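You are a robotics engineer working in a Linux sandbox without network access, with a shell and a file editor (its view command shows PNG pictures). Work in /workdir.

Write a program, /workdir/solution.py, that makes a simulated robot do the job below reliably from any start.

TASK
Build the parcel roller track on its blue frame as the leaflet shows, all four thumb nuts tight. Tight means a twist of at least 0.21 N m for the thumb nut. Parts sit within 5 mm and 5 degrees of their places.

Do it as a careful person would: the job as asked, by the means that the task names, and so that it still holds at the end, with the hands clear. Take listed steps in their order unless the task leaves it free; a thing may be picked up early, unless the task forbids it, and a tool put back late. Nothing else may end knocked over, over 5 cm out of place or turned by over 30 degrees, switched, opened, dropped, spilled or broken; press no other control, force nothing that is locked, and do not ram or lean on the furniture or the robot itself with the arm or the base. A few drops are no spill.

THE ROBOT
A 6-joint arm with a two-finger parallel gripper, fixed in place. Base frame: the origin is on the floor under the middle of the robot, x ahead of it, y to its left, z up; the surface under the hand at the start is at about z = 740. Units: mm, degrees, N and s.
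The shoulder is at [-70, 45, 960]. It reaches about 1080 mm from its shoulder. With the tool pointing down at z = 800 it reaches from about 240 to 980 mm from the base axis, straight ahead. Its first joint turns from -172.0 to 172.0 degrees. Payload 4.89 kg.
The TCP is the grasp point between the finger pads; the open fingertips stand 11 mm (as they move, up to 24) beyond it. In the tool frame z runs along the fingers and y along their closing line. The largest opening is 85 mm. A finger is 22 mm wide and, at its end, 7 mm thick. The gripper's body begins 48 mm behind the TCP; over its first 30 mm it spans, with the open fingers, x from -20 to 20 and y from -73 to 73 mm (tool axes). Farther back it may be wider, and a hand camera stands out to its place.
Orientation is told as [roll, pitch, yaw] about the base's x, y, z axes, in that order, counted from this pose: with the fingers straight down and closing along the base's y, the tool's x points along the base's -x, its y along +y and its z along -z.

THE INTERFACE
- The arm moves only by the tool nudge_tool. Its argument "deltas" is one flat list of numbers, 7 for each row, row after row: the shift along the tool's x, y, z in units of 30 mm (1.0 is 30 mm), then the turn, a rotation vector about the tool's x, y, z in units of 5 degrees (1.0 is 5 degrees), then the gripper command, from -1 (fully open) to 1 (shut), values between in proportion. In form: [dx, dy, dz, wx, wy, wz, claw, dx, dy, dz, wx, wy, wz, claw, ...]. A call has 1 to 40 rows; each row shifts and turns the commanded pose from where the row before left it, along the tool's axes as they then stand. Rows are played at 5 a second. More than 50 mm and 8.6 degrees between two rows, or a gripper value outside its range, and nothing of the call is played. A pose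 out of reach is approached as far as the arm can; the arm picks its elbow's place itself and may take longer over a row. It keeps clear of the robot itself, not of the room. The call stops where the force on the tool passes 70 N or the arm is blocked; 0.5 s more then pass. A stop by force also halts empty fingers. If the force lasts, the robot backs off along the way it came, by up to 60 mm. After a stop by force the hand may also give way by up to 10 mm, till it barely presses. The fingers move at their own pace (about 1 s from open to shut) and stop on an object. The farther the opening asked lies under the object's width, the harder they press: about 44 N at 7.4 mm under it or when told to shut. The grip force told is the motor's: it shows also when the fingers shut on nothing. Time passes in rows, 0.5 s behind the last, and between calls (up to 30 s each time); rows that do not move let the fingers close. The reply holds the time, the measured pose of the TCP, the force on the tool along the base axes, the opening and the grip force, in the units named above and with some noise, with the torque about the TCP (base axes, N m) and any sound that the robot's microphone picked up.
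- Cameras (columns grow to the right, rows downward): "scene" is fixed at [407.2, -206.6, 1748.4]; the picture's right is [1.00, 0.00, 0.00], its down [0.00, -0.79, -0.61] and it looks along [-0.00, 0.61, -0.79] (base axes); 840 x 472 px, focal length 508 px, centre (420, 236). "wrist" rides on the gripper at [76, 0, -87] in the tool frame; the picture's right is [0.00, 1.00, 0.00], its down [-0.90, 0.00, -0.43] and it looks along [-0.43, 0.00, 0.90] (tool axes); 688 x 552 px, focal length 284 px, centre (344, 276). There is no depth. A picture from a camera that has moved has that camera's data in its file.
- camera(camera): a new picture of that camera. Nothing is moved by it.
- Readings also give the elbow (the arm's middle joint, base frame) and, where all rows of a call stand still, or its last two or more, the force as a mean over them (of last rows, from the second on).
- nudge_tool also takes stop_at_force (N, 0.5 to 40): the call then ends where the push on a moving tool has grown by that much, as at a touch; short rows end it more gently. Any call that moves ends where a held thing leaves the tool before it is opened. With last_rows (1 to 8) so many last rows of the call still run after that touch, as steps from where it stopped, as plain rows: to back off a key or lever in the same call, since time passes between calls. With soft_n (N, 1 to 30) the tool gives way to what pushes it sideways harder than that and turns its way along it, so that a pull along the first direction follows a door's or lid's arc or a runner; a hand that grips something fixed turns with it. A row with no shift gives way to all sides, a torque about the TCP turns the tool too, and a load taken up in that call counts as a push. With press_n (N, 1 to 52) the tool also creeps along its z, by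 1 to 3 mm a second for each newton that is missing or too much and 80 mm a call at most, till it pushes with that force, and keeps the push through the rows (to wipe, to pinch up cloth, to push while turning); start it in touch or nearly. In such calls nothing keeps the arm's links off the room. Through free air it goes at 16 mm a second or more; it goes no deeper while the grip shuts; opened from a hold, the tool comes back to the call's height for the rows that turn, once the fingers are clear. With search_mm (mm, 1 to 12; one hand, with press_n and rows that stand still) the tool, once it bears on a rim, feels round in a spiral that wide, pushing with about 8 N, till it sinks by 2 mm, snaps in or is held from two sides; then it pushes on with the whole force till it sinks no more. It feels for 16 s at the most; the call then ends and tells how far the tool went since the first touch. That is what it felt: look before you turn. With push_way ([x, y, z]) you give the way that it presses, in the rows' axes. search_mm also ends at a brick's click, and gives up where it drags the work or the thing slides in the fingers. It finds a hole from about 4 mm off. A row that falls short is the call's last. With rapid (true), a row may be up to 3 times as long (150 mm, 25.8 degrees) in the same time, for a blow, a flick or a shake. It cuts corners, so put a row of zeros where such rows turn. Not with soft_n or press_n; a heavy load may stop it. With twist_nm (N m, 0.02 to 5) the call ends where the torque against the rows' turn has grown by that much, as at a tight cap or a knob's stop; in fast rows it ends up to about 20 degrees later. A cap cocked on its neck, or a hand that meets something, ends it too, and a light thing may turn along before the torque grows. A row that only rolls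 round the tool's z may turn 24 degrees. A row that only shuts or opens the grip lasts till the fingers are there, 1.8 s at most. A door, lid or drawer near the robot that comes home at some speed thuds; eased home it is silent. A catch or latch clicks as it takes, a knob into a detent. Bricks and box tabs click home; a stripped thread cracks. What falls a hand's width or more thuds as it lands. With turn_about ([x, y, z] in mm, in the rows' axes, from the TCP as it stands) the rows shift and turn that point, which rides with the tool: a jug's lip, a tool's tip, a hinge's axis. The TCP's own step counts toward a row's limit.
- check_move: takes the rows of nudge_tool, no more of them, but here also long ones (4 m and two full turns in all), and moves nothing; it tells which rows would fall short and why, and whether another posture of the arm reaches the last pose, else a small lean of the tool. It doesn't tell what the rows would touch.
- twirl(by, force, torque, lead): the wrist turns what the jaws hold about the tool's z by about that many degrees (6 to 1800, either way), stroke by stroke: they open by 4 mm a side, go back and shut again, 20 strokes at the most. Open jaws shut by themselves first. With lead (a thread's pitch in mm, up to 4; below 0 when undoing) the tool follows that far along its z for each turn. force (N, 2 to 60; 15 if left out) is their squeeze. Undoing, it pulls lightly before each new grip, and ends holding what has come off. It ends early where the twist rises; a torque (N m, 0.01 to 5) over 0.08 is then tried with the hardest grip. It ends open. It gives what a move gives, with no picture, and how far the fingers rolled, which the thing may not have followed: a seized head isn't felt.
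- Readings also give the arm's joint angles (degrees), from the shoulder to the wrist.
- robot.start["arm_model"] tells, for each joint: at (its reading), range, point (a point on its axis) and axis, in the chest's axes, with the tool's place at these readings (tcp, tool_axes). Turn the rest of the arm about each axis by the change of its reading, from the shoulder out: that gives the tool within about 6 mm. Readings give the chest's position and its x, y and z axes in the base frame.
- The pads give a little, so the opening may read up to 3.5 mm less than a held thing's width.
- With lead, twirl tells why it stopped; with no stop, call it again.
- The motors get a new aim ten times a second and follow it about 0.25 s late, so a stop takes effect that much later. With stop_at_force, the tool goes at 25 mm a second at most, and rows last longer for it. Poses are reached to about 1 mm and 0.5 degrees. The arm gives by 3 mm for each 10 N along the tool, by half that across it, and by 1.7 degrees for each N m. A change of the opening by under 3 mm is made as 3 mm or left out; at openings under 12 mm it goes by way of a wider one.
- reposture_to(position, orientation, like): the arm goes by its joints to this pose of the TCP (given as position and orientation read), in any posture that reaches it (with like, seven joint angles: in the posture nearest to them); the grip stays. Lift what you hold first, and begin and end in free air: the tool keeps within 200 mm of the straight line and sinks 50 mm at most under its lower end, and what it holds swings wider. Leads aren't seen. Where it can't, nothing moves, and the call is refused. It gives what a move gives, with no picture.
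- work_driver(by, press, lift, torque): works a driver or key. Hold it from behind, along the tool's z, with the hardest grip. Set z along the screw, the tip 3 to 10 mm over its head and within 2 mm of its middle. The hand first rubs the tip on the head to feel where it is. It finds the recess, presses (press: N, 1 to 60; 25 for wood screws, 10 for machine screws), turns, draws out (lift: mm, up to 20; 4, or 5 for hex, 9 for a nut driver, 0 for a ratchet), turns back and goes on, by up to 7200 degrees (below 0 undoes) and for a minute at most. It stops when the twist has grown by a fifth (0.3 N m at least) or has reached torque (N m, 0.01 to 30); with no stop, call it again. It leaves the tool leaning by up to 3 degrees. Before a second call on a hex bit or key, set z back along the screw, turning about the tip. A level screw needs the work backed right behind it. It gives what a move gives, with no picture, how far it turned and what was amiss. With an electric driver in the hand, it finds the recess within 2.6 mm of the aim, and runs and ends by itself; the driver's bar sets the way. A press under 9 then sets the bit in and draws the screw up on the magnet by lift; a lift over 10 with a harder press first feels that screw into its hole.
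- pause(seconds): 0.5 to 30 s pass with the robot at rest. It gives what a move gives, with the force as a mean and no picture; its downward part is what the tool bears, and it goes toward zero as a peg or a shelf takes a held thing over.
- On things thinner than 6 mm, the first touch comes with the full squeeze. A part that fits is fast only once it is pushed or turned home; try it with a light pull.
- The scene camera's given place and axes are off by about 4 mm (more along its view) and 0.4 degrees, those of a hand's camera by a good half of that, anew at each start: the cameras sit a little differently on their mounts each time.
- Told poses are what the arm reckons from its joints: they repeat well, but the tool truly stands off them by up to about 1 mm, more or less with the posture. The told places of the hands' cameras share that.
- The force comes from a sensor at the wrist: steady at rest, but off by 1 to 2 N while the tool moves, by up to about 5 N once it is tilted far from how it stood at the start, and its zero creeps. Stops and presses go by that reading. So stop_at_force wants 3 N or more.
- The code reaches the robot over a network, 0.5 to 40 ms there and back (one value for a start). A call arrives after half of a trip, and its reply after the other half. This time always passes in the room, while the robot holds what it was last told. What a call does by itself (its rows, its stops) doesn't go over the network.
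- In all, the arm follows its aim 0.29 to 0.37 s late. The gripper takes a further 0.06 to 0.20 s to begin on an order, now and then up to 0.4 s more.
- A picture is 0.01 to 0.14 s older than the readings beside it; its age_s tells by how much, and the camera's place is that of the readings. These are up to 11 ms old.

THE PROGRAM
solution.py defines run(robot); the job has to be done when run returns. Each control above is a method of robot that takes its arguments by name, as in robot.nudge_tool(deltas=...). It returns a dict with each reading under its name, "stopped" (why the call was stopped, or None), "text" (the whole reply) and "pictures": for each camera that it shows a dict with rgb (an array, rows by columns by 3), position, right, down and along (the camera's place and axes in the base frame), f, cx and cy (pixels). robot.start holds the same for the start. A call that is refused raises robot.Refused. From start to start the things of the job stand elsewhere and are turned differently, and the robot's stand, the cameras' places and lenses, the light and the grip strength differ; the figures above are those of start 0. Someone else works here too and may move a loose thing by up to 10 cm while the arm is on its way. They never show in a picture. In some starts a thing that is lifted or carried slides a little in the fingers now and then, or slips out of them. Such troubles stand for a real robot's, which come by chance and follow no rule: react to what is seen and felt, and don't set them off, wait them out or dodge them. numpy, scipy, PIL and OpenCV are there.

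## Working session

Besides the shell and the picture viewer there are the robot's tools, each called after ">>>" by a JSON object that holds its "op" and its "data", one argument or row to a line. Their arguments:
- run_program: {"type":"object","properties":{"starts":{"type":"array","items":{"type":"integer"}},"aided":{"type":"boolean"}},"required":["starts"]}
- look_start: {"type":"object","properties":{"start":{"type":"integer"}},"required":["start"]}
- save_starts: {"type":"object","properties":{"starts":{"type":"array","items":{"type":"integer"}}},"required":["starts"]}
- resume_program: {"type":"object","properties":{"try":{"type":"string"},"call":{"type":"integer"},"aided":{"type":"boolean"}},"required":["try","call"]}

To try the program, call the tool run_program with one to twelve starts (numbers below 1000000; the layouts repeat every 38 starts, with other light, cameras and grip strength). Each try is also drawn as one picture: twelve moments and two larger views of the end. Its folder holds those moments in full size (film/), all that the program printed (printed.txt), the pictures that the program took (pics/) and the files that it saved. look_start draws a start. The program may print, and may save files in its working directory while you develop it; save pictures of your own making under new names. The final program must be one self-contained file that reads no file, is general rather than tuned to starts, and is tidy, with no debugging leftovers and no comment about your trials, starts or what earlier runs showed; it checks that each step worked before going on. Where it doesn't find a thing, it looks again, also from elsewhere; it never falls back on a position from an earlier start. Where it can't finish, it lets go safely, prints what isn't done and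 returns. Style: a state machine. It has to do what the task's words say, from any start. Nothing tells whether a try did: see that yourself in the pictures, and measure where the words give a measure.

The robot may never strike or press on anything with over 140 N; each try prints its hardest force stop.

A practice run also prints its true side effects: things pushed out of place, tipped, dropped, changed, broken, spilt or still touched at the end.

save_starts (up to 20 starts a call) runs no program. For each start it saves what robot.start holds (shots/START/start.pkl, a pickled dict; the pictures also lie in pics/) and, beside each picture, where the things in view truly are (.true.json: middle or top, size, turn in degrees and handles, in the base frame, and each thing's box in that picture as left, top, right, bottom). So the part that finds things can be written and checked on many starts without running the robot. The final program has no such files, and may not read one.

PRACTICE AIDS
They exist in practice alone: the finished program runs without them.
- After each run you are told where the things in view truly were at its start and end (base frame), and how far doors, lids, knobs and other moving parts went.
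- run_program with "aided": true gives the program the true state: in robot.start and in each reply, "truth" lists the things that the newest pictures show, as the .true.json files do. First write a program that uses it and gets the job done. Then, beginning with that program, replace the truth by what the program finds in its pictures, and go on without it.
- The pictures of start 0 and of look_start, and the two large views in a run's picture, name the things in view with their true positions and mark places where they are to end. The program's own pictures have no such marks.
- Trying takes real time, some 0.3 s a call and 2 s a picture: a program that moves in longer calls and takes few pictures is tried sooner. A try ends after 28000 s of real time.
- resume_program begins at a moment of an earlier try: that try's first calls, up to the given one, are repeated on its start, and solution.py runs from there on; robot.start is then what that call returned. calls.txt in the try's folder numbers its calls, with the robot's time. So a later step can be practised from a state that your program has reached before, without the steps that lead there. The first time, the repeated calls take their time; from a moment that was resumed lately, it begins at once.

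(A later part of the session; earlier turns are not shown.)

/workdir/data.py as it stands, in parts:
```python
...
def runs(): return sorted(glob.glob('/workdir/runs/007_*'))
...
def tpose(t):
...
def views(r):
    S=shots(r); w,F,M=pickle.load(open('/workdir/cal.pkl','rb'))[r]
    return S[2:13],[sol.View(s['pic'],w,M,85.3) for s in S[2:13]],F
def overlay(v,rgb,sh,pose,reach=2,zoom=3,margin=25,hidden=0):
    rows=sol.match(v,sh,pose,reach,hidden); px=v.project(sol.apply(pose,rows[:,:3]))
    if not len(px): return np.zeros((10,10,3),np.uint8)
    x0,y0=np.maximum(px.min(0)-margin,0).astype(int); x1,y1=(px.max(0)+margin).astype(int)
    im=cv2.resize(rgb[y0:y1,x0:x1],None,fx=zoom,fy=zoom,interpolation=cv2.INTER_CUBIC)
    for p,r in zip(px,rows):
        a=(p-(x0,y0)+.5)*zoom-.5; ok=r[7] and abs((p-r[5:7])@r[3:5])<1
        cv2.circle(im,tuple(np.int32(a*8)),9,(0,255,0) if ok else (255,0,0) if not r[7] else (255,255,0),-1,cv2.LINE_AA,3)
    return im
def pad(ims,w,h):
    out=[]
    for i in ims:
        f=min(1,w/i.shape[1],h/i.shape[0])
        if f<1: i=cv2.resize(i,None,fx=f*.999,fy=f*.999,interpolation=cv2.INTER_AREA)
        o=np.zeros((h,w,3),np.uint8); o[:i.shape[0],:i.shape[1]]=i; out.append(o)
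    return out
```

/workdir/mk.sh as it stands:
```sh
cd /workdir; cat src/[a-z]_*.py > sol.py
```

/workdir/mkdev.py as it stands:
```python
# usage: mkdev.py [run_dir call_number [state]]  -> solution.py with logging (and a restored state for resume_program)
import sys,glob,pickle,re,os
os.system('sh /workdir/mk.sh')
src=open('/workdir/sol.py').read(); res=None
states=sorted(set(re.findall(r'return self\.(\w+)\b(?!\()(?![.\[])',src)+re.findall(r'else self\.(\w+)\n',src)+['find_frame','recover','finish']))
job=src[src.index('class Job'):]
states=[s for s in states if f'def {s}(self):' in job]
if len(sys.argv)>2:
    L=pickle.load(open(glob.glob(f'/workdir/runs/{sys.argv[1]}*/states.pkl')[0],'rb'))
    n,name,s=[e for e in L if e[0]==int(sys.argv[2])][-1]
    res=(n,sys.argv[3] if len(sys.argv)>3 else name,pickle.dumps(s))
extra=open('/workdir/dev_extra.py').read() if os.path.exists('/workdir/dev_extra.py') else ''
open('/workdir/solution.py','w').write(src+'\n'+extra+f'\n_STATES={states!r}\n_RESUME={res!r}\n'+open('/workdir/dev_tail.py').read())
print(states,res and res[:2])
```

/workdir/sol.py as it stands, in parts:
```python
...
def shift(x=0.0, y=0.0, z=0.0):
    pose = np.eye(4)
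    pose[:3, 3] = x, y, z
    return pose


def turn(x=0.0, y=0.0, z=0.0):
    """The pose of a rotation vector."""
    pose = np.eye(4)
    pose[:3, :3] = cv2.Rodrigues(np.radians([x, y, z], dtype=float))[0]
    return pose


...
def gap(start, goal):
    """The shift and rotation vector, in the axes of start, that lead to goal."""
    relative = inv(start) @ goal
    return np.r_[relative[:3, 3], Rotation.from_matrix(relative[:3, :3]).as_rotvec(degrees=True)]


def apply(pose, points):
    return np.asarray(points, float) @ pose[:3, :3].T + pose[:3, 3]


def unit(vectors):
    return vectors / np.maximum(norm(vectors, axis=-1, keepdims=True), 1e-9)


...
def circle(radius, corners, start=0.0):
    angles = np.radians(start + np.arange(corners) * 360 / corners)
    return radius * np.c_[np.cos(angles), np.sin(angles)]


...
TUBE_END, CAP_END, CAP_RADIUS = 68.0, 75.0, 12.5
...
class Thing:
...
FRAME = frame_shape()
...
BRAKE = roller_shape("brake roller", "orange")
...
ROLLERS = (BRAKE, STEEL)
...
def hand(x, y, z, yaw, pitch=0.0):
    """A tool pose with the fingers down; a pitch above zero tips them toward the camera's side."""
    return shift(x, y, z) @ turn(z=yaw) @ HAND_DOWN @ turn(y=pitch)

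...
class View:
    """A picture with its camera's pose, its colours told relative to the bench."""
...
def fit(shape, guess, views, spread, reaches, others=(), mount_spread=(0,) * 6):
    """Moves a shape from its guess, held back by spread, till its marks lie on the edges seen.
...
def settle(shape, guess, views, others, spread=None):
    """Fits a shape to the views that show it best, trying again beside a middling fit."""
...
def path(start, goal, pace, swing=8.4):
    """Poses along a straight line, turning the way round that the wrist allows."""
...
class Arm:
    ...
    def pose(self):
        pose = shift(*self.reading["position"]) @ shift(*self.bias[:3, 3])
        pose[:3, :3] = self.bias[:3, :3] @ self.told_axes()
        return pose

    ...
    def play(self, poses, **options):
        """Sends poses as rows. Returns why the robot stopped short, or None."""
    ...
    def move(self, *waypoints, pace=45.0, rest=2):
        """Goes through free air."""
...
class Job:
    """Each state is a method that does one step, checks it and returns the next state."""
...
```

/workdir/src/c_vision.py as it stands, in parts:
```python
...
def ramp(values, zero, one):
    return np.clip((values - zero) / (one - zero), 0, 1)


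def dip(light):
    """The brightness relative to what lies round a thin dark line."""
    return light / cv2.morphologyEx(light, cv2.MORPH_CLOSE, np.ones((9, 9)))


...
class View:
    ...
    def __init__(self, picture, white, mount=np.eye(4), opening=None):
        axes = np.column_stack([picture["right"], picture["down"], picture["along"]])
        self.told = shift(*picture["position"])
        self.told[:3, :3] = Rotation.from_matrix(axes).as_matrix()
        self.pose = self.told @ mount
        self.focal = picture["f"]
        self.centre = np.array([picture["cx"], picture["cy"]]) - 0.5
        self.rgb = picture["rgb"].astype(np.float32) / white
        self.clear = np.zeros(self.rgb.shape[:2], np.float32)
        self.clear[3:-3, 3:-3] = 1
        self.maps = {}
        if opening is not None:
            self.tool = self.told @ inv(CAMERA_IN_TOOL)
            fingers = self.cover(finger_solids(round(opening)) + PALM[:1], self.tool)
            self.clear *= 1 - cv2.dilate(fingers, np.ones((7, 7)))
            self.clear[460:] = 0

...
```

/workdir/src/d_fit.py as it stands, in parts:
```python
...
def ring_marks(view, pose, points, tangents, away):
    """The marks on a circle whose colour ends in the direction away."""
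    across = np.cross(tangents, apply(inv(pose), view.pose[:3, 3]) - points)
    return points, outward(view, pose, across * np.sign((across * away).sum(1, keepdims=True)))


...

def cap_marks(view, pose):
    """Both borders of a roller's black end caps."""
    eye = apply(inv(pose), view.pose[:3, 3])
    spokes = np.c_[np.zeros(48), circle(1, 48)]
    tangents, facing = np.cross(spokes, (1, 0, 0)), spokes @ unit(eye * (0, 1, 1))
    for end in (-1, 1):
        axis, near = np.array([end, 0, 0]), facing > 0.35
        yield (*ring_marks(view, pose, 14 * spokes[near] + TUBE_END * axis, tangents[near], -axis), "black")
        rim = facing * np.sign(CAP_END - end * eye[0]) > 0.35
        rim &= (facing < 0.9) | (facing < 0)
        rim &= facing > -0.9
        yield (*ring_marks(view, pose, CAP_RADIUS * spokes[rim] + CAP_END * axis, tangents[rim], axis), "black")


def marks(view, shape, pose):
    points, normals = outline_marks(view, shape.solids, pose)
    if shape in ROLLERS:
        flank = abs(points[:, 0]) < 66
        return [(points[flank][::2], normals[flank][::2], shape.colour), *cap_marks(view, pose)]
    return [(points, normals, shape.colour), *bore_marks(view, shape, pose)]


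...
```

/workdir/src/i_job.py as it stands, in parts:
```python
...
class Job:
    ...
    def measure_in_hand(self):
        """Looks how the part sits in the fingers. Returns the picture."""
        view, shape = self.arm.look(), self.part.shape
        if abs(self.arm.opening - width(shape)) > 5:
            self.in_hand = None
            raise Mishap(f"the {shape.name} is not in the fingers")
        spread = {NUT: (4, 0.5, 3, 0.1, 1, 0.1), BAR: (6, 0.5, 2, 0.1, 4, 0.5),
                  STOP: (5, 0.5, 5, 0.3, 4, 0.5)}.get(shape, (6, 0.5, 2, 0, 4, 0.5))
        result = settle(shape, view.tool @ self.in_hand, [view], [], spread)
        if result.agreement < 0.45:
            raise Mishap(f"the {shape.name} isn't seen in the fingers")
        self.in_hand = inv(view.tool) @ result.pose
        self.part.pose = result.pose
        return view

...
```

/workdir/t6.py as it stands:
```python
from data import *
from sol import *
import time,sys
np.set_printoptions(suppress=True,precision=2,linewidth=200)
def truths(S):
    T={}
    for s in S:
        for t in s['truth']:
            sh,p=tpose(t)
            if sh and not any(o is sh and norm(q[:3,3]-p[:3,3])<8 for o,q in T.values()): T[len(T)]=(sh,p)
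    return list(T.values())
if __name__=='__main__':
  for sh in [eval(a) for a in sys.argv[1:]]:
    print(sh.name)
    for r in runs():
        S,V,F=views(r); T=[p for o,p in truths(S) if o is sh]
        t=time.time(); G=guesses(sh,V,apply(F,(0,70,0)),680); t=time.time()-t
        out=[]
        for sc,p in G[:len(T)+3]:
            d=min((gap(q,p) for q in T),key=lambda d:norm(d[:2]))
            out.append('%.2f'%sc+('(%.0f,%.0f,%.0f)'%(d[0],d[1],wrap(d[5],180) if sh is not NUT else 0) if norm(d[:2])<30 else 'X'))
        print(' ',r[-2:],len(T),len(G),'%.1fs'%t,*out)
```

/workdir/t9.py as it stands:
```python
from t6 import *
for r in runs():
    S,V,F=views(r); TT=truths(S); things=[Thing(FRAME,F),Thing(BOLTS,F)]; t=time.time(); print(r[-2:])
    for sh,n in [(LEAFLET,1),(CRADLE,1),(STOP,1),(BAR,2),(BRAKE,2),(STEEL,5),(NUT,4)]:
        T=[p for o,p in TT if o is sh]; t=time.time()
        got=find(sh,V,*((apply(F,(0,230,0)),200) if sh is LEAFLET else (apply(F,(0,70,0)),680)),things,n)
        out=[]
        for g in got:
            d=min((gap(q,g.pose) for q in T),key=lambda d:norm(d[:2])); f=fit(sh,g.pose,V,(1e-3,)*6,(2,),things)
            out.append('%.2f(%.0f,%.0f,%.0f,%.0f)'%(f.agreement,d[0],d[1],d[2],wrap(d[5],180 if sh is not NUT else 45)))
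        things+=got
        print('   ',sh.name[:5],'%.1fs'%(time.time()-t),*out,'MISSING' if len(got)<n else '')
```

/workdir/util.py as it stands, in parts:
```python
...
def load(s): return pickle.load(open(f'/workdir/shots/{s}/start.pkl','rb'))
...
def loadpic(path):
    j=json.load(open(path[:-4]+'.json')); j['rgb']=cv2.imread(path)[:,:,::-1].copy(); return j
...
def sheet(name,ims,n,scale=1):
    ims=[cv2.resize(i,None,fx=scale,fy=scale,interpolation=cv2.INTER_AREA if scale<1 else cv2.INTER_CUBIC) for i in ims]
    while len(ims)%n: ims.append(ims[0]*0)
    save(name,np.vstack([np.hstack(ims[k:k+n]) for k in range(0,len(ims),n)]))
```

>>> {"op": "run_program", "data": {
  "starts": [4]
}}

```text
start 4: the program ran to its end; ended at 69 s after 40 calls; force stops 0; side effects: track roller3 is still touched; picture: runs/008_start4/film.png
truly, at the start (base frame, mm): steel roller middle [788.0, 453.0, 757.0], turned 93.0 degrees; steel roller middle [476.0, 549.0, 763.0], turned -8.0 degrees; steel roller middle [571.0, 535.0, 763.0], turned -8.0 degrees; brake roller middle [597.0, 130.0, 754.0], turned 21.0 degrees; steel roller middle [523.0, 542.0, 763.0], turned -8.0 degrees; steel roller middle [618.0, 528.0, 763.0], turned -8.0 degrees; brake roller middle [429.0, 556.0, 763.0], turned -8.0 degrees; guide bar middle [585.0, -90.0, 750.0], turned 5.0 degrees; guide bar middle [582.0, -142.0, 750.0], turned 0.0 degrees; end stop middle [655.0, -219.0, 790.0], turned -105.0 degrees; thumb nut middle [507.0, -255.0, 749.0], turned 173.0 degrees; thumb nut middle [583.0, -304.0, 749.0], turned 133.0 degrees; thumb nut middle [841.0, -150.0, 749.0], turned -7.0 degrees; thumb nut middle [784.0, -310.0, 749.0], turned -63.0 degrees; slotted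 block middle [655.0, -219.0, 755.0], turned -105.0 degrees; red tape gun middle [584.0, -646.0, 769.0], turned 10.0 degrees
truly, at the end (base frame, mm): steel roller middle [788.0, 453.0, 757.0], turned 93.0 degrees; steel roller middle [476.0, 549.0, 763.0], turned -8.0 degrees; steel roller middle [571.0, 535.0, 763.0], turned -8.0 degrees; brake roller middle [591.0, 175.0, 798.0], turned -90.0 degrees; steel roller middle [523.0, 542.0, 763.0], turned -8.0 degrees; steel roller middle [618.0, 528.0, 763.0], turned -8.0 degrees; guide bar middle [585.0, -90.0, 750.0], turned 5.0 degrees; guide bar middle [582.0, -142.0, 750.0], turned 0.0 degrees; end stop middle [655.0, -219.0, 790.0], turned -105.0 degrees; thumb nut middle [507.0, -255.0, 749.0], turned 173.0 degrees; thumb nut middle [583.0, -304.0, 749.0], turned 133.0 degrees; thumb nut middle [841.0, -150.0, 749.0], turned -7.0 degrees; thumb nut middle [784.0, -310.0, 749.0], turned -63.0 degrees; leaflet middle [906.0, 201.0, 873.0], turned -86.0 degrees; roller cradle middle [571.0, 535.0, 754.0], turned -8.0 degrees; slotted block middle [655.0, -219.0, 755.0], turned -105.0 degrees
[0s #0 pic0 cpu0] find_frame  
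[4s #3 pic2 cpu2] calibrate  
[22s #14 pic7 cpu5] survey  
[39s #26 pic13 cpu14] choose  
[39s #26 pic13 cpu15] approach brake roller [45.  7. 14.]
      follow brake roller True [ 0.15 -0.3  -0.01  0.   -0.17  0.06] agree 0.87/114
      follow brake roller True [-0.21  0.2  -0.12  0.   -0.31  0.02] agree 0.88/114
[54s #30 pic15 cpu15] take brake roller [45.  7. 14.]
      #32 nudge_tool {'stop_at_force': 8} rows=10 z=768.6 F=[0.3, -0.4, 0.4] T=[0.09, 0.07, 0.01] w=38.4 joints allow a turn about the tool's z of: [280.0, -60.0]
[61s #34 pic15 cpu15] carry brake roller [45.  7. 14.]
      pic16 in hand [ 0.05 -0.08 -0.36 -0.    0.23  0.06] agree 0.85/68 w=27.7 F=[0.1, -0.1, -2.4]
[67s #37 pic16 cpu15] set_in brake roller [45.  7. 48.]
      pic17 in hand [-1.09  0.07 -0.61  0.    3.16  0.17] agree 0.68/79 w=27.7 F=[0.8, -0.3, -1.7]
set_in: the brake roller isn't seen in the fingers
[69s #40 pic18 cpu15] recover brake roller [ -1.  -1. 117.]
END sim 69s real 58s cpu 15 calls 40 pics 18
```

```bash
cd /workdir; ls runs/008_start4/pics | tail -8; cat > sh.py <<'E'
# usage: sh.py run n1 n2 ... : sheet of the program's pictures by their number
from util import *
import sys
fs=sorted(glob.glob(f'/workdir/runs/{sys.argv[1]}*/pics/*.png')); fs=[f for f in fs if '/000_' not in f]
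ims=[cv2.resize(cv2.imread(fs[int(k)-1])[:,:,::-1],(688,552)) for k in sys.argv[2:]]
sheet('s.png',ims,2 if len(ims)in(2,4) else min(3,len(ims)),1 if len(ims)<5 else .8)
E
python3 sh.py 008 15 16 17 18
```

```text
036_wrist.json
036_wrist.png
043_wrist.json
043_wrist.png
046_wrist.json
046_wrist.png
048_wrist.json
048_wrist.png
```

View /workdir/v/s.png

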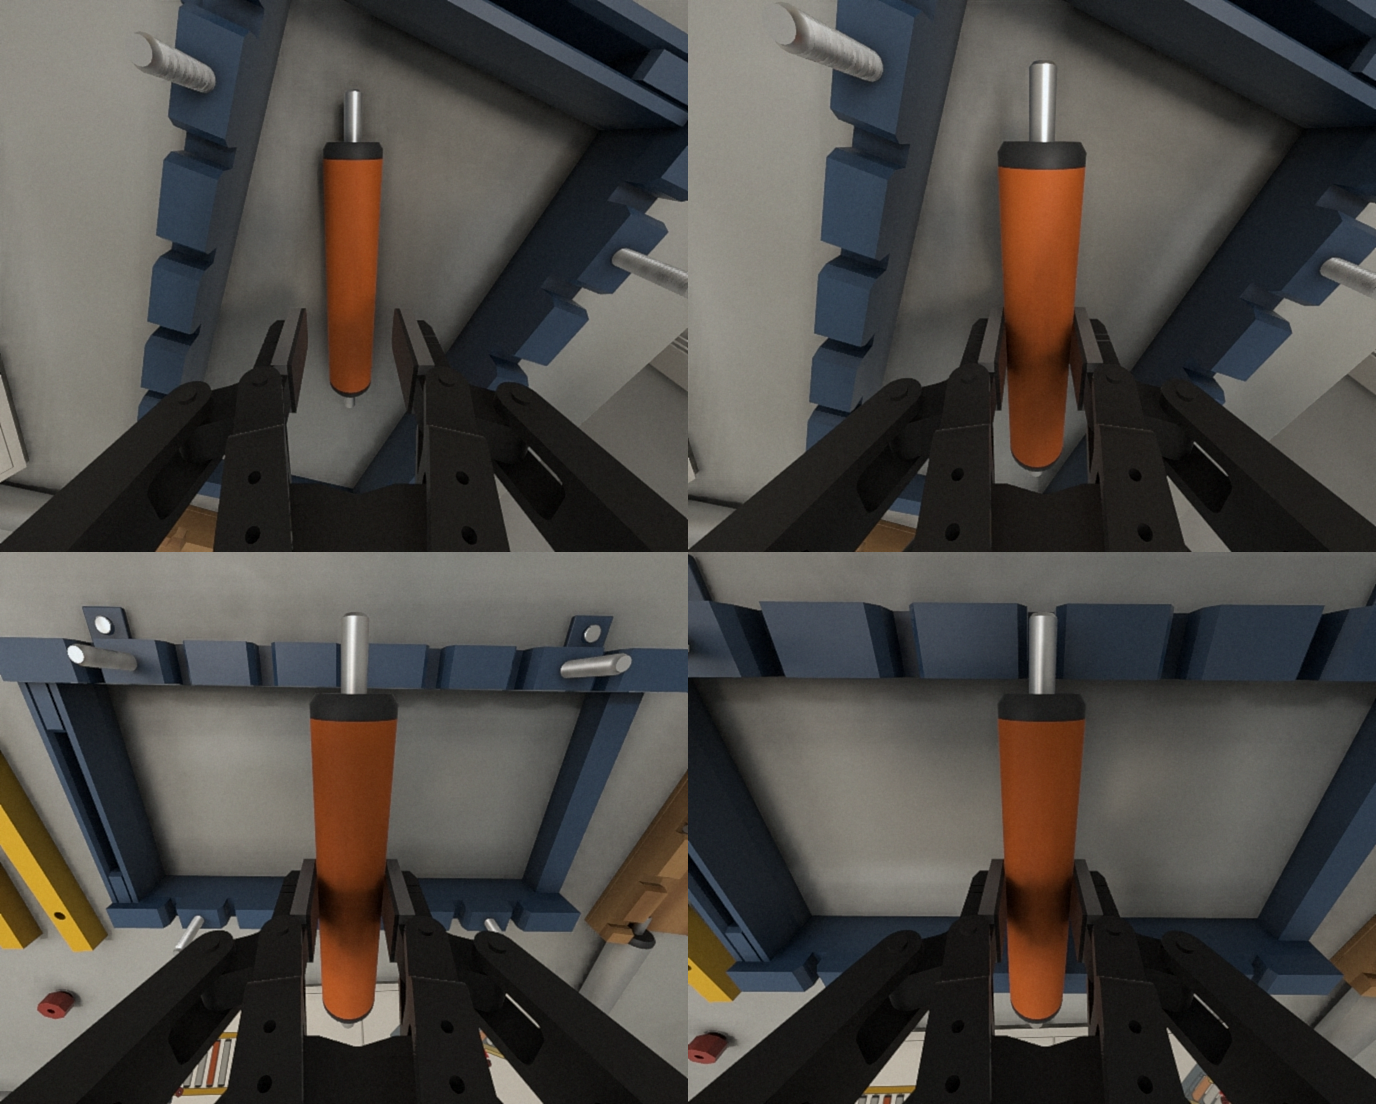

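```bash
cd /workdir; cat >> data.py <<'E'
def states(run): return pickle.load(open(glob.glob(f'/workdir/runs/{run}*/states.pkl')[0],'rb'))
def runpic(run,k,opening):
    fs=sorted(glob.glob(f'/workdir/runs/{run}*/pics/*.png')); fs=[f for f in fs if '/000_' not in f]
    p=loadpic(fs[k-1]); a=states(run)[-1][2]['arm']
    return sol.View(p,a['white'],a['mount'],opening),p['rgb']
E
sed -i 's/reach=2,zoom=3,margin=25,hidden=0/reach=2,zoom=3,margin=25,hidden=()/' data.py
cat > t13.py <<'E'
from t6 import *
L=states('008'); G=[e for e in L if e[1]=='set_in'][0][2]['in_hand']; ims=[]
for k in(16,17,18):
    v,rgb=runpic('008',k,27.7); ims.append(overlay(v,rgb,BRAKE,v.tool@G,reach=4,zoom=3,margin=40))
    for R in[(10,),(10,6),(10,6,4),(4,3,2)]:
        f=fit(BRAKE,v.tool@G,[v],(6,.5,2,0,4,.5),R); print(k,R,gap(v.tool@G,f.pose),f.agreement)
sheet('s.png',pad(ims,520,1200),3)
E
python3 t13.py
```

```text
16 (10,) [-0.   -0.    0.03  0.   -0.    0.  ] 0.8529411764705882
16 (10, 6) [-0.   -0.    0.03  0.    0.    0.  ] 0.8529411764705882
16 (10, 6, 4) [-0.   -0.01  0.03  0.    0.    0.  ] 0.8529411764705882
16 (4, 3, 2) [-0.   -0.    0.    0.    0.01 -0.  ] 0.8529411764705882
17 (10,) [-1.1   0.01 -0.39 -0.    3.15  0.08] 0.7941176470588235
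17 (10, 6) [-1.11  0.02 -0.51 -0.    3.14  0.12] 0.6708860759493671
17 (10, 6, 4) [-1.1   0.03 -0.48 -0.    3.12  0.12] 0.6582278481012658
17 (4, 3, 2) [-1.09  0.02 -0.17 -0.    3.05  0.14] 0.6883116883116883
18 (10,) [ 0.09 -0.03  0.54  0.   -0.42  0.  ] 0.7941176470588235
18 (10, 6) [ 0.09 -0.03  0.45  0.   -0.37 -0.  ] 0.8181818181818182
18 (10, 6, 4) [ 0.09 -0.03  0.46  0.   -0.37 -0.  ] 0.8181818181818182
18 (4, 3, 2) [ 0.08 -0.03  0.45  0.   -0.36 -0.  ] 0.8181818181818182
```

View /workdir/v/s.png

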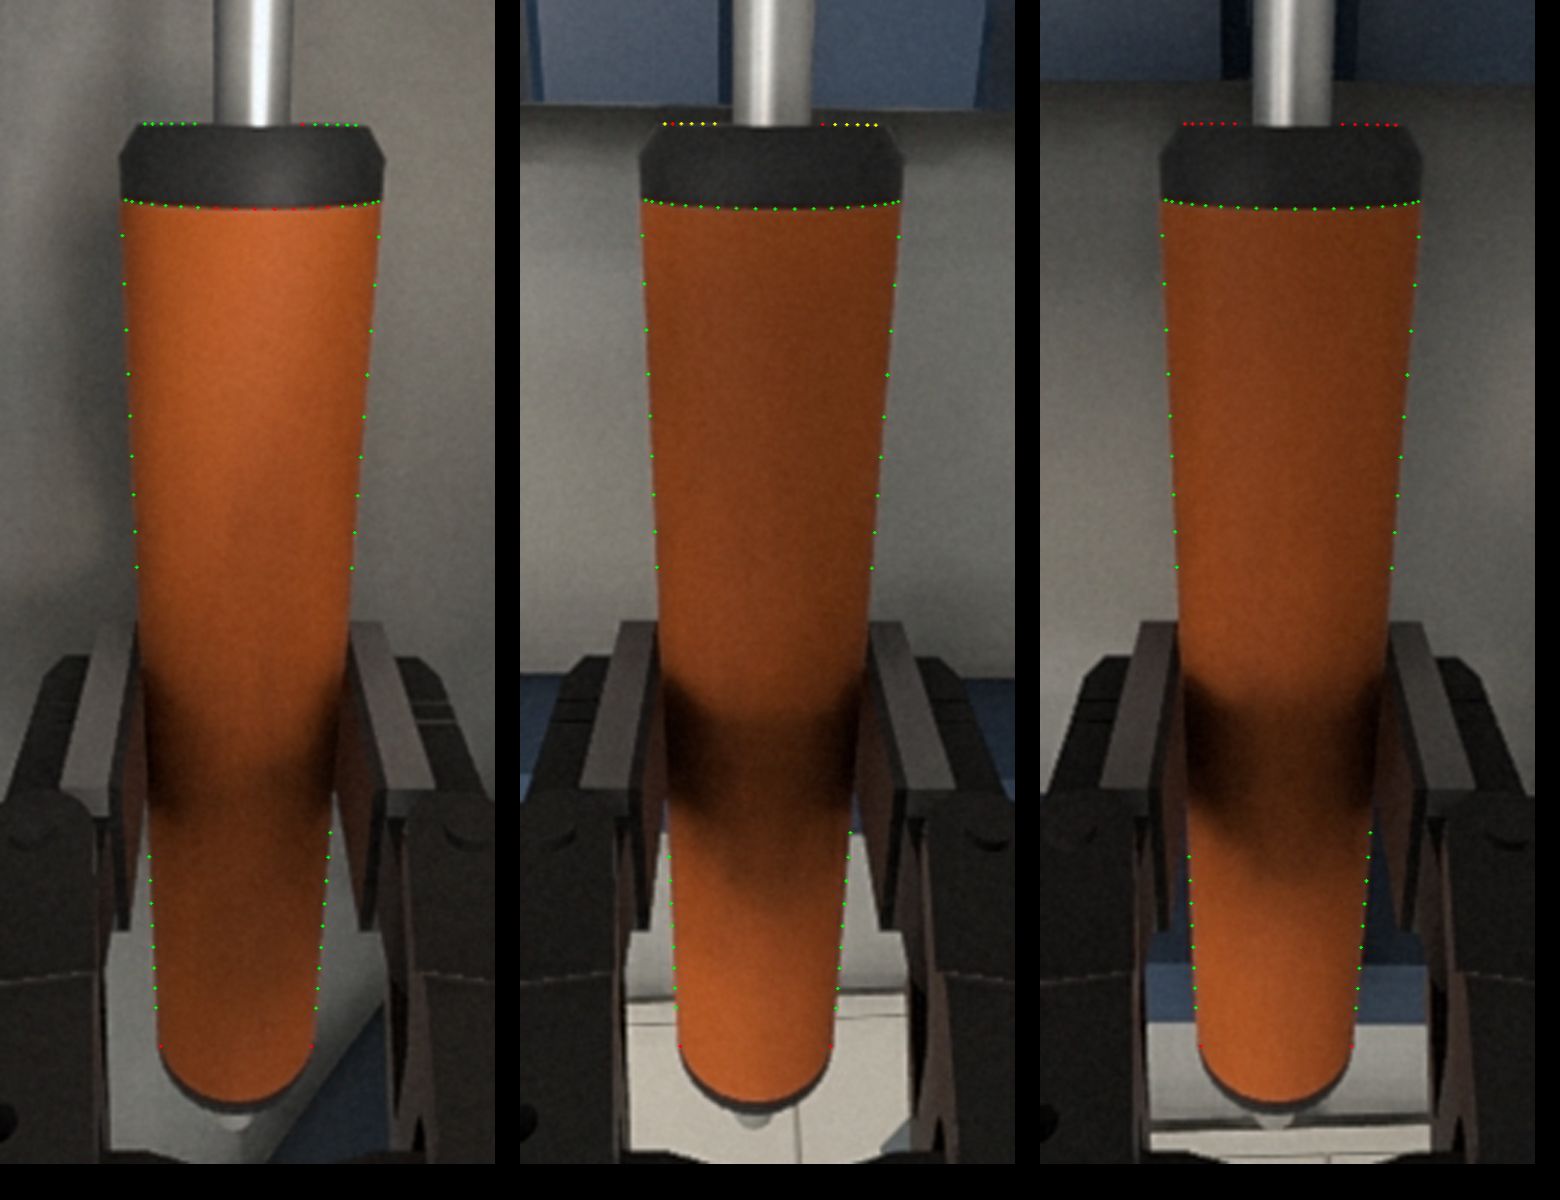

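```bash
cd /workdir; tail -12 runs/008_start4/calls.txt | cut -c1-150; python3 - <<'E'
s=open('src/d_fit.py').read()
i=s.index('def cap_marks'); j=s.index('def marks(')
s=s[:i]+'''def cap_marks(view, pose):
    """Both borders of a roller's black end caps, without the part that the axle covers."""
    eye = apply(inv(pose), view.pose[:3, 3])
    spokes = np.c_[np.zeros(48), circle(1, 48)]
    tangents, facing = np.cross(spokes, (1, 0, 0)), spokes @ unit(eye * (0, 1, 1))
    for end in (-1, 1):
        axis, near = np.array([end, 0, 0]), facing > 0.35
        yield (*ring_marks(view, pose, 14 * spokes[near] + TUBE_END * axis, tangents[near], -axis), "cap")
        rim = (facing * np.sign(CAP_END - end * eye[0]) > 0.35) & (abs(facing) < 0.9) & (np.arange(48) % 2 == 0)
        yield (*ring_marks(view, pose, CAP_RADIUS * spokes[rim] + CAP_END * axis, tangents[rim], axis), "cap")


'''+s[j:]
s=s.replace('points[flank][::2], normals[flank][::2]','points[flank], normals[flank]')
open('src/d_fit.py','w').write(s)
s=open('src/c_vision.py').read()
s=s.replace('''    "ink":''','''    "cap": lambda u, v, light: 0.7 * ramp(dip(light), 0.85, 0.5) - np.log(light) / 0.7,
    "ink":''')
s=s.replace('self.clear[460:] = 0','self.clear[476:] = 0')
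open('src/c_vision.py','w').write(s)
s=open('src/i_job.py').read()
s=s.replace('''        result = settle(shape, view.tool @ self.in_hand, [view], [], spread)
''','''        result = fit(shape, view.tool @ self.in_hand, [view], np.minimum(spread, 0.3), (2, 2))
        slid = settle(shape, view.tool @ self.in_hand, [view], [], spread)
        if slid.agreement > result.agreement + 0.08:
            result = slid
''')
open('src/i_job.py','w').write(s)
E
python3 mkdev.py; python3 t13.py; python3 t9.py | grep -E "steel|brake"
```

```text
29 54.4 s nudge_tool
30 54.4 s camera
31 55.5 s nudge_tool
32 58.2 s nudge_tool
33 59.3 s nudge_tool
34 60.6 s nudge_tool
35 62.3 s nudge_tool
36 62.3 s camera
37 66.8 s nudge_tool
38 66.8 s camera
39 68.6 s nudge_tool
40 68.6 s camera
['approach', 'calibrate', 'carry', 'choose', 'find_frame', 'finish', 'park', 'recover', 'screw', 'set_in', 'survey', 'take'] None
16 (10,) [-0.01 -0.   -0.    0.    0.09  0.  ] 0.9897959183673469
16 (10, 6) [-0.02 -0.   -0.    0.    0.1   0.  ] 0.9897959183673469
16 (10, 6, 4) [-0.02 -0.   -0.01  0.    0.1   0.01] 0.9897959183673469
16 (4, 3, 2) [-0.01  0.   -0.04  0.    0.1   0.  ] 0.9897959183673469
17 (10,) [-0.75  0.01 -0.34 -0.    2.13  0.08] 0.9183673469387755
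17 (10, 6) [-0.64  0.02 -0.29 -0.    1.84  0.08] 0.88
17 (10, 6, 4) [-0.3   0.01 -0.17 -0.    0.92  0.05] 0.8811881188118812
17 (4, 3, 2) [-0.04  0.   -0.12  0.    0.22  0.02] 0.9183673469387755
18 (10,) [ 0.1  -0.03  0.52  0.   -0.44 -0.  ] 0.9285714285714286
18 (10, 6) [ 0.09 -0.03  0.45  0.   -0.4  -0.  ] 0.9473684210526315
18 (10, 6, 4) [ 0.09 -0.03  0.45  0.   -0.4  -0.01] 0.9473684210526315
18 (4, 3, 2) [ 0.09 -0.03  0.46  0.   -0.4  -0.01] 0.9473684210526315
    brake 1.9s 0.96(1,0,-1,-0) 0.93(-0,1,1,-0) 
    steel 3.9s 0.95(0,1,0,-0) 0.94(0,1,0,-0) 0.94(0,1,-0,-0) 0.92(0,1,0,-0) 0.86(1,-1,-1,1) 
    brake 1.9s 0.96(-1,-2,0,0) 0.82(-1,-1,-1,0) 
    steel 3.8s 0.97(-2,1,-1,-1) 0.96(1,0,-1,-0) 0.95(-1,-1,-1,0) 0.94(-1,-1,-0,0) 0.93(-1,-2,-1,0) 
    brake 2.0s 0.94(-1,1,-0,0) 0.89(-1,1,-1,-0) 
    steel 3.3s 0.97(1,-1,-1,0) 0.95(-1,0,-1,0) 0.94(-1,1,-1,-0) 0.90(0,-0,-1,0) 0.87(1,0,-1,1) 
    brake 2.1s 0.96(-1,2,-1,0) 0.92(-1,-1,-0,0) 
    steel 4.2s 0.95(-1,-1,-1,-0) 0.94(1,-1,-1,-0) 0.92(1,2,-1,0) 0.91(-1,-1,-1,-0) 0.88(1,0,-1,-0) 
    brake 2.1s 0.95(-0,-0,-1,-0) 0.93(-0,-0,-1,-0) 
    steel 3.9s 0.98(-0,-0,-1,-0) 0.96(-0,-0,-2,0) 0.97(-0,-0,-2,-0) 0.91(0,1,-1,-0) 0.93(-0,-0,-1,-0) 
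    brake 2.0s 0.91(-0,1,-1,-0) 0.87(-0,0,-1,-0) 
    steel 3.7s 0.96(-0,1,0,-0) 0.92(0,1,-0,0) 0.92(0,1,1,-0) 0.86(-1,0,1,-0) 0.84(0,-0,-1,-1) 
    brake 2.1s 0.92(-0,-1,-0,0) 0.93(0,-1,0,0) 
    steel 3.8s 0.96(-0,-1,-0,0) 0.94(0,-0,-0,0) 0.92(-0,-1,-0,1) 0.90(0,-1,-0,-0) 0.89(-0,0,-1,-0) 
    brake 1.7s 0.98(0,0,-1,0) 0.98(1,-0,-0,-1) 
    steel 2.9s 0.96(-0,0,-1,0) 0.96(-0,-0,-1,-1) 0.95(-0,-0,-0,0) 0.95(-0,-1,-0,0) 0.94(-1,0,-0,0) 
    brake 1.8s 0.94(-0,-1,1,-0) 0.87(-0,-1,0,-0) 
    steel 3.2s 0.97(0,-2,0,-0) 0.96(-1,-2,0,-0) 0.94(-1,-1,0,-0) 0.86(1,1,-0,-0) 0.79(-0,1,0,0) 
    brake 1.5s 0.91(-1,-1,-0,0) 0.91(-1,-1,1,0) 
    steel 3.9s 0.92(-1,-1,0,0) 0.95(-1,-1,-0,0) 0.92(0,0,0,0) 0.88(-0,-1,0,0) 0.87(-1,-1,-1,0) 
```

>>> {"op": "run_program", "data": {
  "starts": [4]
}}

```text
start 4: the program ran to its end; ended at 131 s after 85 calls; force stops 0; side effects: track roller6 is still touched; picture: runs/009_start4/film.png
truly, at the start (base frame, mm): steel roller middle [788.0, 453.0, 757.0], turned 93.0 degrees; steel roller middle [476.0, 549.0, 763.0], turned -8.0 degrees; steel roller middle [571.0, 535.0, 763.0], turned -8.0 degrees; brake roller middle [597.0, 130.0, 754.0], turned 21.0 degrees; steel roller middle [523.0, 542.0, 763.0], turned -8.0 degrees; steel roller middle [618.0, 528.0, 763.0], turned -8.0 degrees; brake roller middle [429.0, 556.0, 763.0], turned -8.0 degrees; guide bar middle [585.0, -90.0, 750.0], turned 5.0 degrees; guide bar middle [582.0, -142.0, 750.0], turned 0.0 degrees; end stop middle [655.0, -219.0, 790.0], turned -105.0 degrees; thumb nut middle [507.0, -255.0, 749.0], turned 173.0 degrees; thumb nut middle [583.0, -304.0, 749.0], turned 133.0 degrees; thumb nut middle [841.0, -150.0, 749.0],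 turned -7.0 degrees; thumb nut middle [784.0, -310.0, 749.0], turned -63.0 degrees; slotted block middle [655.0, -219.0, 755.0], turned -105.0 degrees; red tape gun middle [584.0, -646.0, 769.0], turned 10.0 degrees
truly, at the end (base frame, mm): steel roller middle [788.0, 453.0, 757.0], turned 93.0 degrees; steel roller middle [476.0, 549.0, 763.0], turned -8.0 degrees; steel roller middle [571.0, 535.0, 763.0], turned -8.0 degrees; brake roller middle [590.0, 175.0, 775.0], turned -90.0 degrees; steel roller middle [523.0, 542.0, 763.0], turned -8.0 degrees; steel roller middle [618.0, 528.0, 763.0], turned -8.0 degrees; brake roller middle [590.0, 37.0, 797.0], turned -90.0 degrees; guide bar middle [585.0, -90.0, 750.0], turned 5.0 degrees; guide bar middle [582.0, -142.0, 750.0], turned 0.0 degrees; end stop middle [655.0, -219.0, 790.0], turned -105.0 degrees; thumb nut middle [507.0, -255.0, 749.0], turned 173.0 degrees; thumb nut middle [583.0, -304.0, 749.0], turned 133.0 degrees; thumb nut middle [841.0, -150.0, 749.0], turned -7.0 degrees; thumb nut middle [784.0, -310.0, 749.0], turned -63.0 degrees; slotted block middle [655.0, -219.0, 755.0], turned -105.0 degrees; leaflet middle [906.0, 201.0, 873.0], turned -86.0 degrees
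far along as the tool got
short 0.9061236407666229
[80s #48 pic18 cpu16] choose brake roller [-0.  0. 57.]
[80s #48 pic18 cpu16] approach brake roller [-380. -162.   23.]
      follow brake roller True [ 0.28 -0.12 -0.63  0.    1.27 -0.01] agree 0.94/154
      follow brake roller True [-0.17  0.11  0.88  0.    0.97  0.01] agree 0.92/154
[86s #52 pic20 cpu16] take brake roller [-380. -162.   23.]
      #54 nudge_tool {'stop_at_force': 8} rows=9 z=777.6 F=[0.2, -0.5, 0.6] T=[0.1, 0.03, 0.02] w=37.5 joints allow a turn about the tool's z of: [210.0, -130.0]
[92s #56 pic20 cpu16] carry brake roller [-380. -162.   23.]
      pic21 in hand [ 0.06 -0.22 -0.17 -0.    0.03 -0.07] agree 0.93/97 w=27.7 F=[0.5, -0.6, -2.1]
[99s #59 pic21 cpu16] set_in brake roller [-380. -162.   58.]
      pic22 in hand [-0.01  0.02 -0.17 -0.    0.08  0.05] agree 0.92/97 w=27.7 F=[-0.4, 0.1, -2.4]
      pic23 in hand [ 0.01 -0.02  0.2   0.   -0.11  0.01] agree 0.94/97 w=27.7 F=[-0.1, -0.1, -1.5]
      trim 5 [-0.18 -0.26  0.6  -0.34 -0.05 -0.11]
      #68 nudge_tool {'stop_at_force': 5} rows=7 z=792.2 F=[-0.4, 0.0, -0.9] T=[-0.03, -0.03, 0.0] w=27.7 joints allow a turn about the tool's z of: [180.0, -160.0] | stopped in row 7: the force on the tool changed by as much as was asked; the commanded pose now lies on the row's line, as far along as the tool got
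short 2.4957276816141984
      pic24 in hand [ 0.02 -0.01  0.12  0.   -0.07 -0.  ] agree 0.94/97 w=27.7 F=[0.7, -0.3, -1.5]
      trim 5 [-0.73  0.56  0.12  0.18  0.41  0.32]
      #76 nudge_tool {'stop_at_force': 5} rows=7 z=792.0 F=[0.6, 0.2, -1.3] T=[0.01, 0.07, 0.03] w=27.7 joints allow a turn about the tool's z of: [180.0, -160.0] | stopped in row 7: the force on the tool changed by as much as was asked; the commanded pose now lies on the row's line, as far along as the tool got
short 2.407296206842034
      pic25 in hand [ 0.02 -0.01  0.07  0.   -0.02 -0.02] agree 0.94/97 w=27.7 F=[-0.2, 0.4, -2.3]
      trim 5 [-0.05 -0.06 -0.39 -0.06 -0.28 -0.25]
      #84 nudge_tool {'stop_at_force': 5} rows=7 z=791.8 F=[0.4, 0.1, -2.0] T=[-0.01, -0.11, 0.06] w=27.7 joints allow a turn about the tool's z of: [180.0, -160.0] | stopped in row 7: the force on the tool changed by as much as was asked; the commanded pose now lies on the row's line, as far along as the tool got
short 2.4093491732578514
set_in: the brake roller doesn't go in
[131s #85 pic25 cpu17] recover brake roller [138.   1.  57.]
END sim 131s real 109s cpu 17 calls 85 pics 25
```

```bash
cd /workdir; cat > dev_extra.py <<'E'
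def _exp(self):
    arm=self.arm; arm.claw=0.3
    T=shift(590,175,740)@turn(z=-90)@hand(18,88,130,0)
    arm.move(shift(z=1036-T[2,3])@T, T, rest=0)
    def show(tag): print(tag, round(arm.reading['time_s'],1), gap(T,arm.pose), np.array(arm.reading['joint angles']))
    show('arrive')
    for k in range(10): arm.play([T]); show('hold')
    for k in range(3): arm.reading=self.robot.pause(seconds=2); show('pause')
    for rep in range(3):
        arm.play(path(T,shift(z=10)@T,5)); arm.play(path(arm.aim,T,5)); show('down5')
        arm.play([T]*2); show('  hold')
    for rep in range(3):
        arm.play(path(T,shift(z=10)@T,5)); arm.play(path(arm.aim,T,1)); show('down1')
        arm.play([T]*2); show('  hold')
    for k in range(1,7):
        arm.play([T@turn(z=0.15*k)]); show(f'yaw {0.15*k:.2f}')
    for k in range(1,7):
        arm.play([T@shift(y=0.3*k)]); show(f'y {0.3*k:.2f}')
    for k in range(1,7):
        arm.play([T@shift(x=0.3*k)]); show(f'x {0.3*k:.2f}')
Job.find_frame=_exp
E
python3 mkdev.py
```

```text
['approach', 'calibrate', 'carry', 'choose', 'find_frame', 'finish', 'park', 'recover', 'screw', 'set_in', 'survey', 'take'] None
```

>>> {"op": "run_program", "data": {
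  "starts": [4]
}}

```text
start 4: the program ran to its end; ended at 63 s after 50 calls; force stops 0; side effects: none; picture: runs/010_start4/film.png
truly, at the start (base frame, mm): steel roller middle [788.0, 453.0, 757.0], turned 93.0 degrees; steel roller middle [476.0, 549.0, 763.0], turned -8.0 degrees; steel roller middle [571.0, 535.0, 763.0], turned -8.0 degrees; brake roller middle [597.0, 130.0, 754.0], turned 21.0 degrees; steel roller middle [523.0, 542.0, 763.0], turned -8.0 degrees; steel roller middle [618.0, 528.0, 763.0], turned -8.0 degrees; brake roller middle [429.0, 556.0, 763.0], turned -8.0 degrees; guide bar middle [585.0, -90.0, 750.0], turned 5.0 degrees; guide bar middle [582.0, -142.0, 750.0], turned 0.0 degrees; end stop middle [655.0, -219.0, 790.0], turned -105.0 degrees; thumb nut middle [507.0, -255.0, 749.0], turned 173.0 degrees; thumb nut middle [583.0, -304.0, 749.0], turned 133.0 degrees; thumb nut middle [841.0, -150.0, 749.0], turned -7.0 degrees; thumb nut middle [784.0, -310.0, 749.0], turned -63.0 degrees; slotted block middle [655.0, -219.0, 755.0], turned -105.0 degrees; red tape gun middle [584.0, -646.0, 769.0], turned 10.0 degrees
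truly, at the end (base frame, mm): steel roller middle [571.0, 535.0, 763.0], turned -8.0 degrees; brake roller middle [597.0, 130.0, 754.0], turned 21.0 degrees; steel roller middle [523.0, 542.0, 763.0], turned -8.0 degrees; steel roller middle [618.0, 528.0, 763.0], turned -8.0 degrees; guide bar middle [585.0, -90.0, 750.0], turned 5.0 degrees; guide bar middle [582.0, -142.0, 750.0], turned 0.0 degrees; end stop middle [655.0, -219.0, 790.0], turned -105.0 degrees; thumb nut middle [507.0, -255.0, 749.0], turned 173.0 degrees; thumb nut middle [583.0, -304.0, 749.0], turned 133.0 degrees; thumb nut middle [841.0, -150.0, 749.0], turned -7.0 degrees; thumb nut middle [784.0, -310.0, 749.0], turned -63.0 degrees; leaflet middle [906.0, 201.0, 873.0], turned -86.0 degrees; slotted block middle [655.0, -219.0, 755.0], turned -105.0 degrees; roller cradle middle [571.0, 535.0, 754.0], turned -8.0 degrees
 [ 0.17  0.2  -0.51  0.07  0.04  0.12] [  2.1  28.1   0.   96.4 124.6  90.   92.2]
down5 30.1 [ 0.07 -0.   -0.51  0.07  0.04  0.12] [  2.1  28.1   0.   96.4 124.6  90.   92.2]
  hold 31.2 [ 0.07 -0.   -0.61  0.07  0.04  0.12] [  2.1  28.1   0.   96.4 124.6  90.   92.2]
down1 35.4 [ 0.17  0.3  -0.01  0.07  0.04  0.12] [  2.2  28.2   0.   96.5 124.7  90.   92.3]
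  hold 36.4 [ 0.17  0.3  -0.11  0.07  0.04  0.12] [  2.2  28.2   0.   96.5 124.7  90.   92.3]
down1 40.6 [ 0.57 -0.1   0.19  0.07  0.04  0.12] [  2.2  28.2   0.   96.5 124.7  90.   92.3]
  hold 41.7 [ 0.57 -0.1  -0.01  0.07  0.04  0.12] [  2.2  28.1   0.   96.5 124.7  90.   92.3]
down1 45.9 [0.37 0.1  0.29 0.07 0.04 0.12] [  2.1  28.2   0.   96.4 124.7  90.   92.3]
  hold 47.0 [0.37 0.1  0.19 0.07 0.04 0.12] [  2.1  28.2   0.   96.4 124.7  90.   92.3]
yaw 0.15 47.9 [0.37 0.1  0.19 0.07 0.04 0.12] [  2.1  28.2   0.   96.4 124.7  90.   92.3]
yaw 0.30 48.7 [0.37 0.1  0.19 0.07 0.04 0.12] [  2.1  28.2   0.   96.4 124.7  90.   92.3]
yaw 0.45 49.6 [0.37 0.1  0.19 0.07 0.04 0.62] [  2.1  28.2   0.   96.4 124.7  90.   92.7]
yaw 0.60 50.5 [0.37 0.1  0.19 0.07 0.04 0.62] [  2.1  28.2   0.   96.4 124.7  90.   92.7]
yaw 0.75 51.4 [0.37 0.1  0.19 0.07 0.04 0.62] [  2.1  28.2   0.   96.4 124.7  90.   92.7]
yaw 0.90 52.3 [0.37 0.1  0.19 0.07 0.04 0.62] [  2.1  28.2   0.   96.4 124.7  90.   92.7]
y 0.30 53.2 [0.37 0.1  0.19 0.07 0.04 0.12] [  2.1  28.2   0.   96.4 124.7  90.   92.3]
y 0.60 54.1 [0.37 0.1  0.19 0.07 0.04 0.12] [  2.1  28.2   0.   96.4 124.7  90.   92.3]
y 0.90 55.0 [-0.13  1.3   0.09  0.07  0.04  0.12] [  2.1  28.3   0.   96.3 124.6  90.   92.2]
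y 1.20 55.8 [-0.13  1.2   0.09  0.07  0.04  0.12] [  2.1  28.3   0.   96.3 124.6  90.   92.2]
y 1.50 56.7 [-0.13  1.2   0.09  0.07  0.04  0.12] [  2.1  28.3   0.   96.3 124.6  90.   92.2]
y 1.80 57.6 [-0.13  1.2   0.09  0.07  0.04  0.12] [  2.1  28.3   0.   96.3 124.6  90.   92.2]
x 0.30 58.5 [ 0.37  0.3   0.09 -0.03  0.04  0.12] [  2.2  28.2   0.   96.4 124.7  90.   92.3]
x 0.60 59.4 [0.37 0.4  0.09 0.07 0.04 0.12] [  2.1  28.2   0.   96.4 124.7  90.   92.3]
x 0.90 60.3 [0.37 0.3  0.09 0.07 0.04 0.12] [  2.1  28.2   0.   96.4 124.7  90.   92.3]
x 1.20 61.2 [1.17 0.8  0.19 0.07 0.04 0.12] [  2.2  28.3   0.   96.3 124.6  90.   92.3]
x 1.50 62.1 [ 1.77 -0.1   0.09 -0.03  0.04  0.12] [  2.3  28.2   0.   96.4 124.7  90.   92.4]
x 1.80 63.0 [ 1.77 -0.1   0.09  0.07  0.04  0.12] [  2.3  28.2   0.   96.4 124.7  90.   92.4]
END sim 63s real 32s cpu 1 calls 50 pics 0
```

```bash
cd /workdir; cat runs/010_start4/printed.txt | cut -c1-120 | head -24; rm dev_extra.py
```

```text
[0s #0 pic0 cpu0] find_frame  
arrive 3.7 [-0.43  0.2   0.09  0.07  0.04  0.12] [  2.1  28.1   0.   96.5 124.6  90.   92.2]
hold 4.6 [-0.13  0.5  -0.31  0.07  0.04  0.12] [  2.1  28.2   0.   96.4 124.6  90.   92.2]
hold 5.5 [-0.13  0.5  -0.31  0.07  0.04  0.12] [  2.1  28.2   0.   96.4 124.6  90.   92.2]
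hold 6.4 [-0.13  0.5  -0.31  0.07  0.04  0.12] [  2.1  28.2   0.   96.4 124.6  90.   92.2]
hold 7.3 [-0.13  0.5  -0.31  0.07  0.04  0.12] [  2.1  28.2   0.   96.4 124.6  90.   92.2]
hold 8.2 [-0.13  0.5  -0.31  0.07  0.04  0.12] [  2.1  28.2   0.   96.4 124.6  90.   92.2]
hold 9.1 [-0.13  0.5  -0.31  0.07  0.04  0.12] [  2.1  28.2   0.   96.4 124.6  90.   92.2]
hold 9.9 [-0.13  0.5  -0.31  0.07  0.04  0.12] [  2.1  28.2   0.   96.4 124.6  90.   92.2]
hold 10.8 [-0.13  0.5  -0.31  0.07  0.04  0.12] [  2.1  28.2   0.   96.4 124.6  90.   92.2]
hold 11.7 [-0.13  0.5  -0.31  0.07  0.04  0.12] [  2.1  28.2   0.   96.4 124.6  90.   92.2]
hold 12.6 [-0.13  0.5  -0.31  0.07  0.04  0.12] [  2.1  28.2   0.   96.4 124.6  90.   92.2]
      #12 pause {'seconds': 2} rows=0 z=870.4 F=[0.1, 0.3, 0.9] T=[-0.05, 0.01, 0.01] w=29.7 mean force: [0.24, 0.26, 0.
pause 15.1 [-0.13  0.5  -0.31  0.07  0.04  0.12] [  2.1  28.2   0.   96.4 124.6  90.   92.2]
      #13 pause {'seconds': 2} rows=0 z=870.4 F=[0.3, 0.2, 1.0] T=[-0.05, 0.03, 0.01] w=29.7 mean force: [0.23, 0.27, 0.
pause 17.6 [-0.13  0.5  -0.31  0.07  0.04  0.12] [  2.1  28.2   0.   96.4 124.6  90.   92.2]
      #14 pause {'seconds': 2} rows=0 z=870.4 F=[0.1, 0.4, 1.1] T=[-0.06, 0.02, 0.0] w=29.7 mean force: [0.25, 0.28, 0.9
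pause 20.2 [-0.13  0.5  -0.31  0.07  0.04  0.12] [  2.1  28.2   0.   96.4 124.6  90.   92.2]
down5 22.8 [ 0.17  0.4  -0.51  0.07  0.04  0.12] [  2.1  28.1   0.   96.4 124.6  90.   92.2]
  hold 23.8 [ 0.17  0.4  -0.51  0.07  0.04  0.12] [  2.1  28.1   0.   96.4 124.6  90.   92.2]
down5 26.4 [ 0.17  0.2  -0.41  0.07  0.04  0.12] [  2.1  28.1   0.   96.4 124.6  90.   92.2]
  hold 27.5 [ 0.17  0.2  -0.51  0.07  0.04  0.12] [  2.1  28.1   0.   96.4 124.6  90.   92.2]
down5 30.1 [ 0.07 -0.   -0.51  0.07  0.04  0.12] [  2.1  28.1   0.   96.4 124.6  90.   92.2]
  hold 31.2 [ 0.07 -0.   -0.61  0.07  0.04  0.12] [  2.1  28.1   0.   96.4 124.6  90.   92.2]
```

```bash
cd /workdir; cat > t14.py <<'E'
from t6 import *
for r in runs():
    S,V,F=views(r); out=[]
    seen=[]
    for s in S:
        for t in s['truth']:
            sh,p=tpose(t)
            if sh in ROLLERS and t['centre'] not in seen:
                seen.append(t['centre']); f=settle(sh,p,V,[Thing(FRAME,F)])
                out.append('%d:%.1f/%.1f'%(t['tilt'],gap(p,f.pose)[4],gap(p,f.pose)[2]))
    print(r[-2:],*out)
E
python3 t14.py
```

```text
42 4:-1.9/-1.0 0:-0.6/0.2 0:-0.7/0.3 0:0.4/-0.6 0:-0.7/0.4 0:-0.4/-0.3 0:-1.7/0.9
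45 12:-1.7/-1.1 0:-0.6/-0.7 0:-0.3/-0.6 0:-0.4/0.2 0:-0.5/-0.5 0:-0.2/-0.6 0:-1.3/-0.6
46 0:0.0/-1.0 0:-0.3/-0.8 0:0.1/-0.6 0:-0.0/-0.8 12:3.9/-1.0 0:0.3/-0.9 0:0.0/-0.4
48 0:-0.1/-0.9 0:-0.2/-0.7 0:-0.1/-1.2 0:0.1/-0.5 0:-0.2/-0.6 0:0.2/-0.9 0:-0.6/-0.1
52 11:0.2/-2.0 0:-0.1/-1.5 0:-0.2/-1.4 0:-0.1/-1.5 0:-0.3/-1.2 0:0.0/-1.6 0:-0.2/-1.2
54 28:0.6/-0.5 0:-1.1/0.6 0:-0.8/0.2 12:2.4/-1.1 0:-1.2/0.7 0:-0.5/-0.2 0:-0.2/-0.6
58 7:-1.9/-0.8 0:0.0/-0.4 0:0.1/-0.4 0:-0.1/-0.1 0:-0.6/-0.1 0:-0.3/-0.1 0:-1.0/0.4
66 12:3.1/-0.5 0:-0.3/-0.2 0:-0.1/-0.3 0:0.0/-0.5 0:-0.1/-0.3 0:0.1/-0.7 3:2.6/-0.5
72 6:-2.1/-0.0 0:0.3/-0.1 0:-0.6/0.2 0:-0.4/0.4 0:-0.5/0.4 0:-0.3/0.2 0:-1.0/1.1
75 0:-0.1/0.2 0:-0.6/0.1 0:-0.1/-0.9 0:-0.5/-0.5 0:-0.5/0.0 0:-0.6/0.1 0:-1.5/0.7
```

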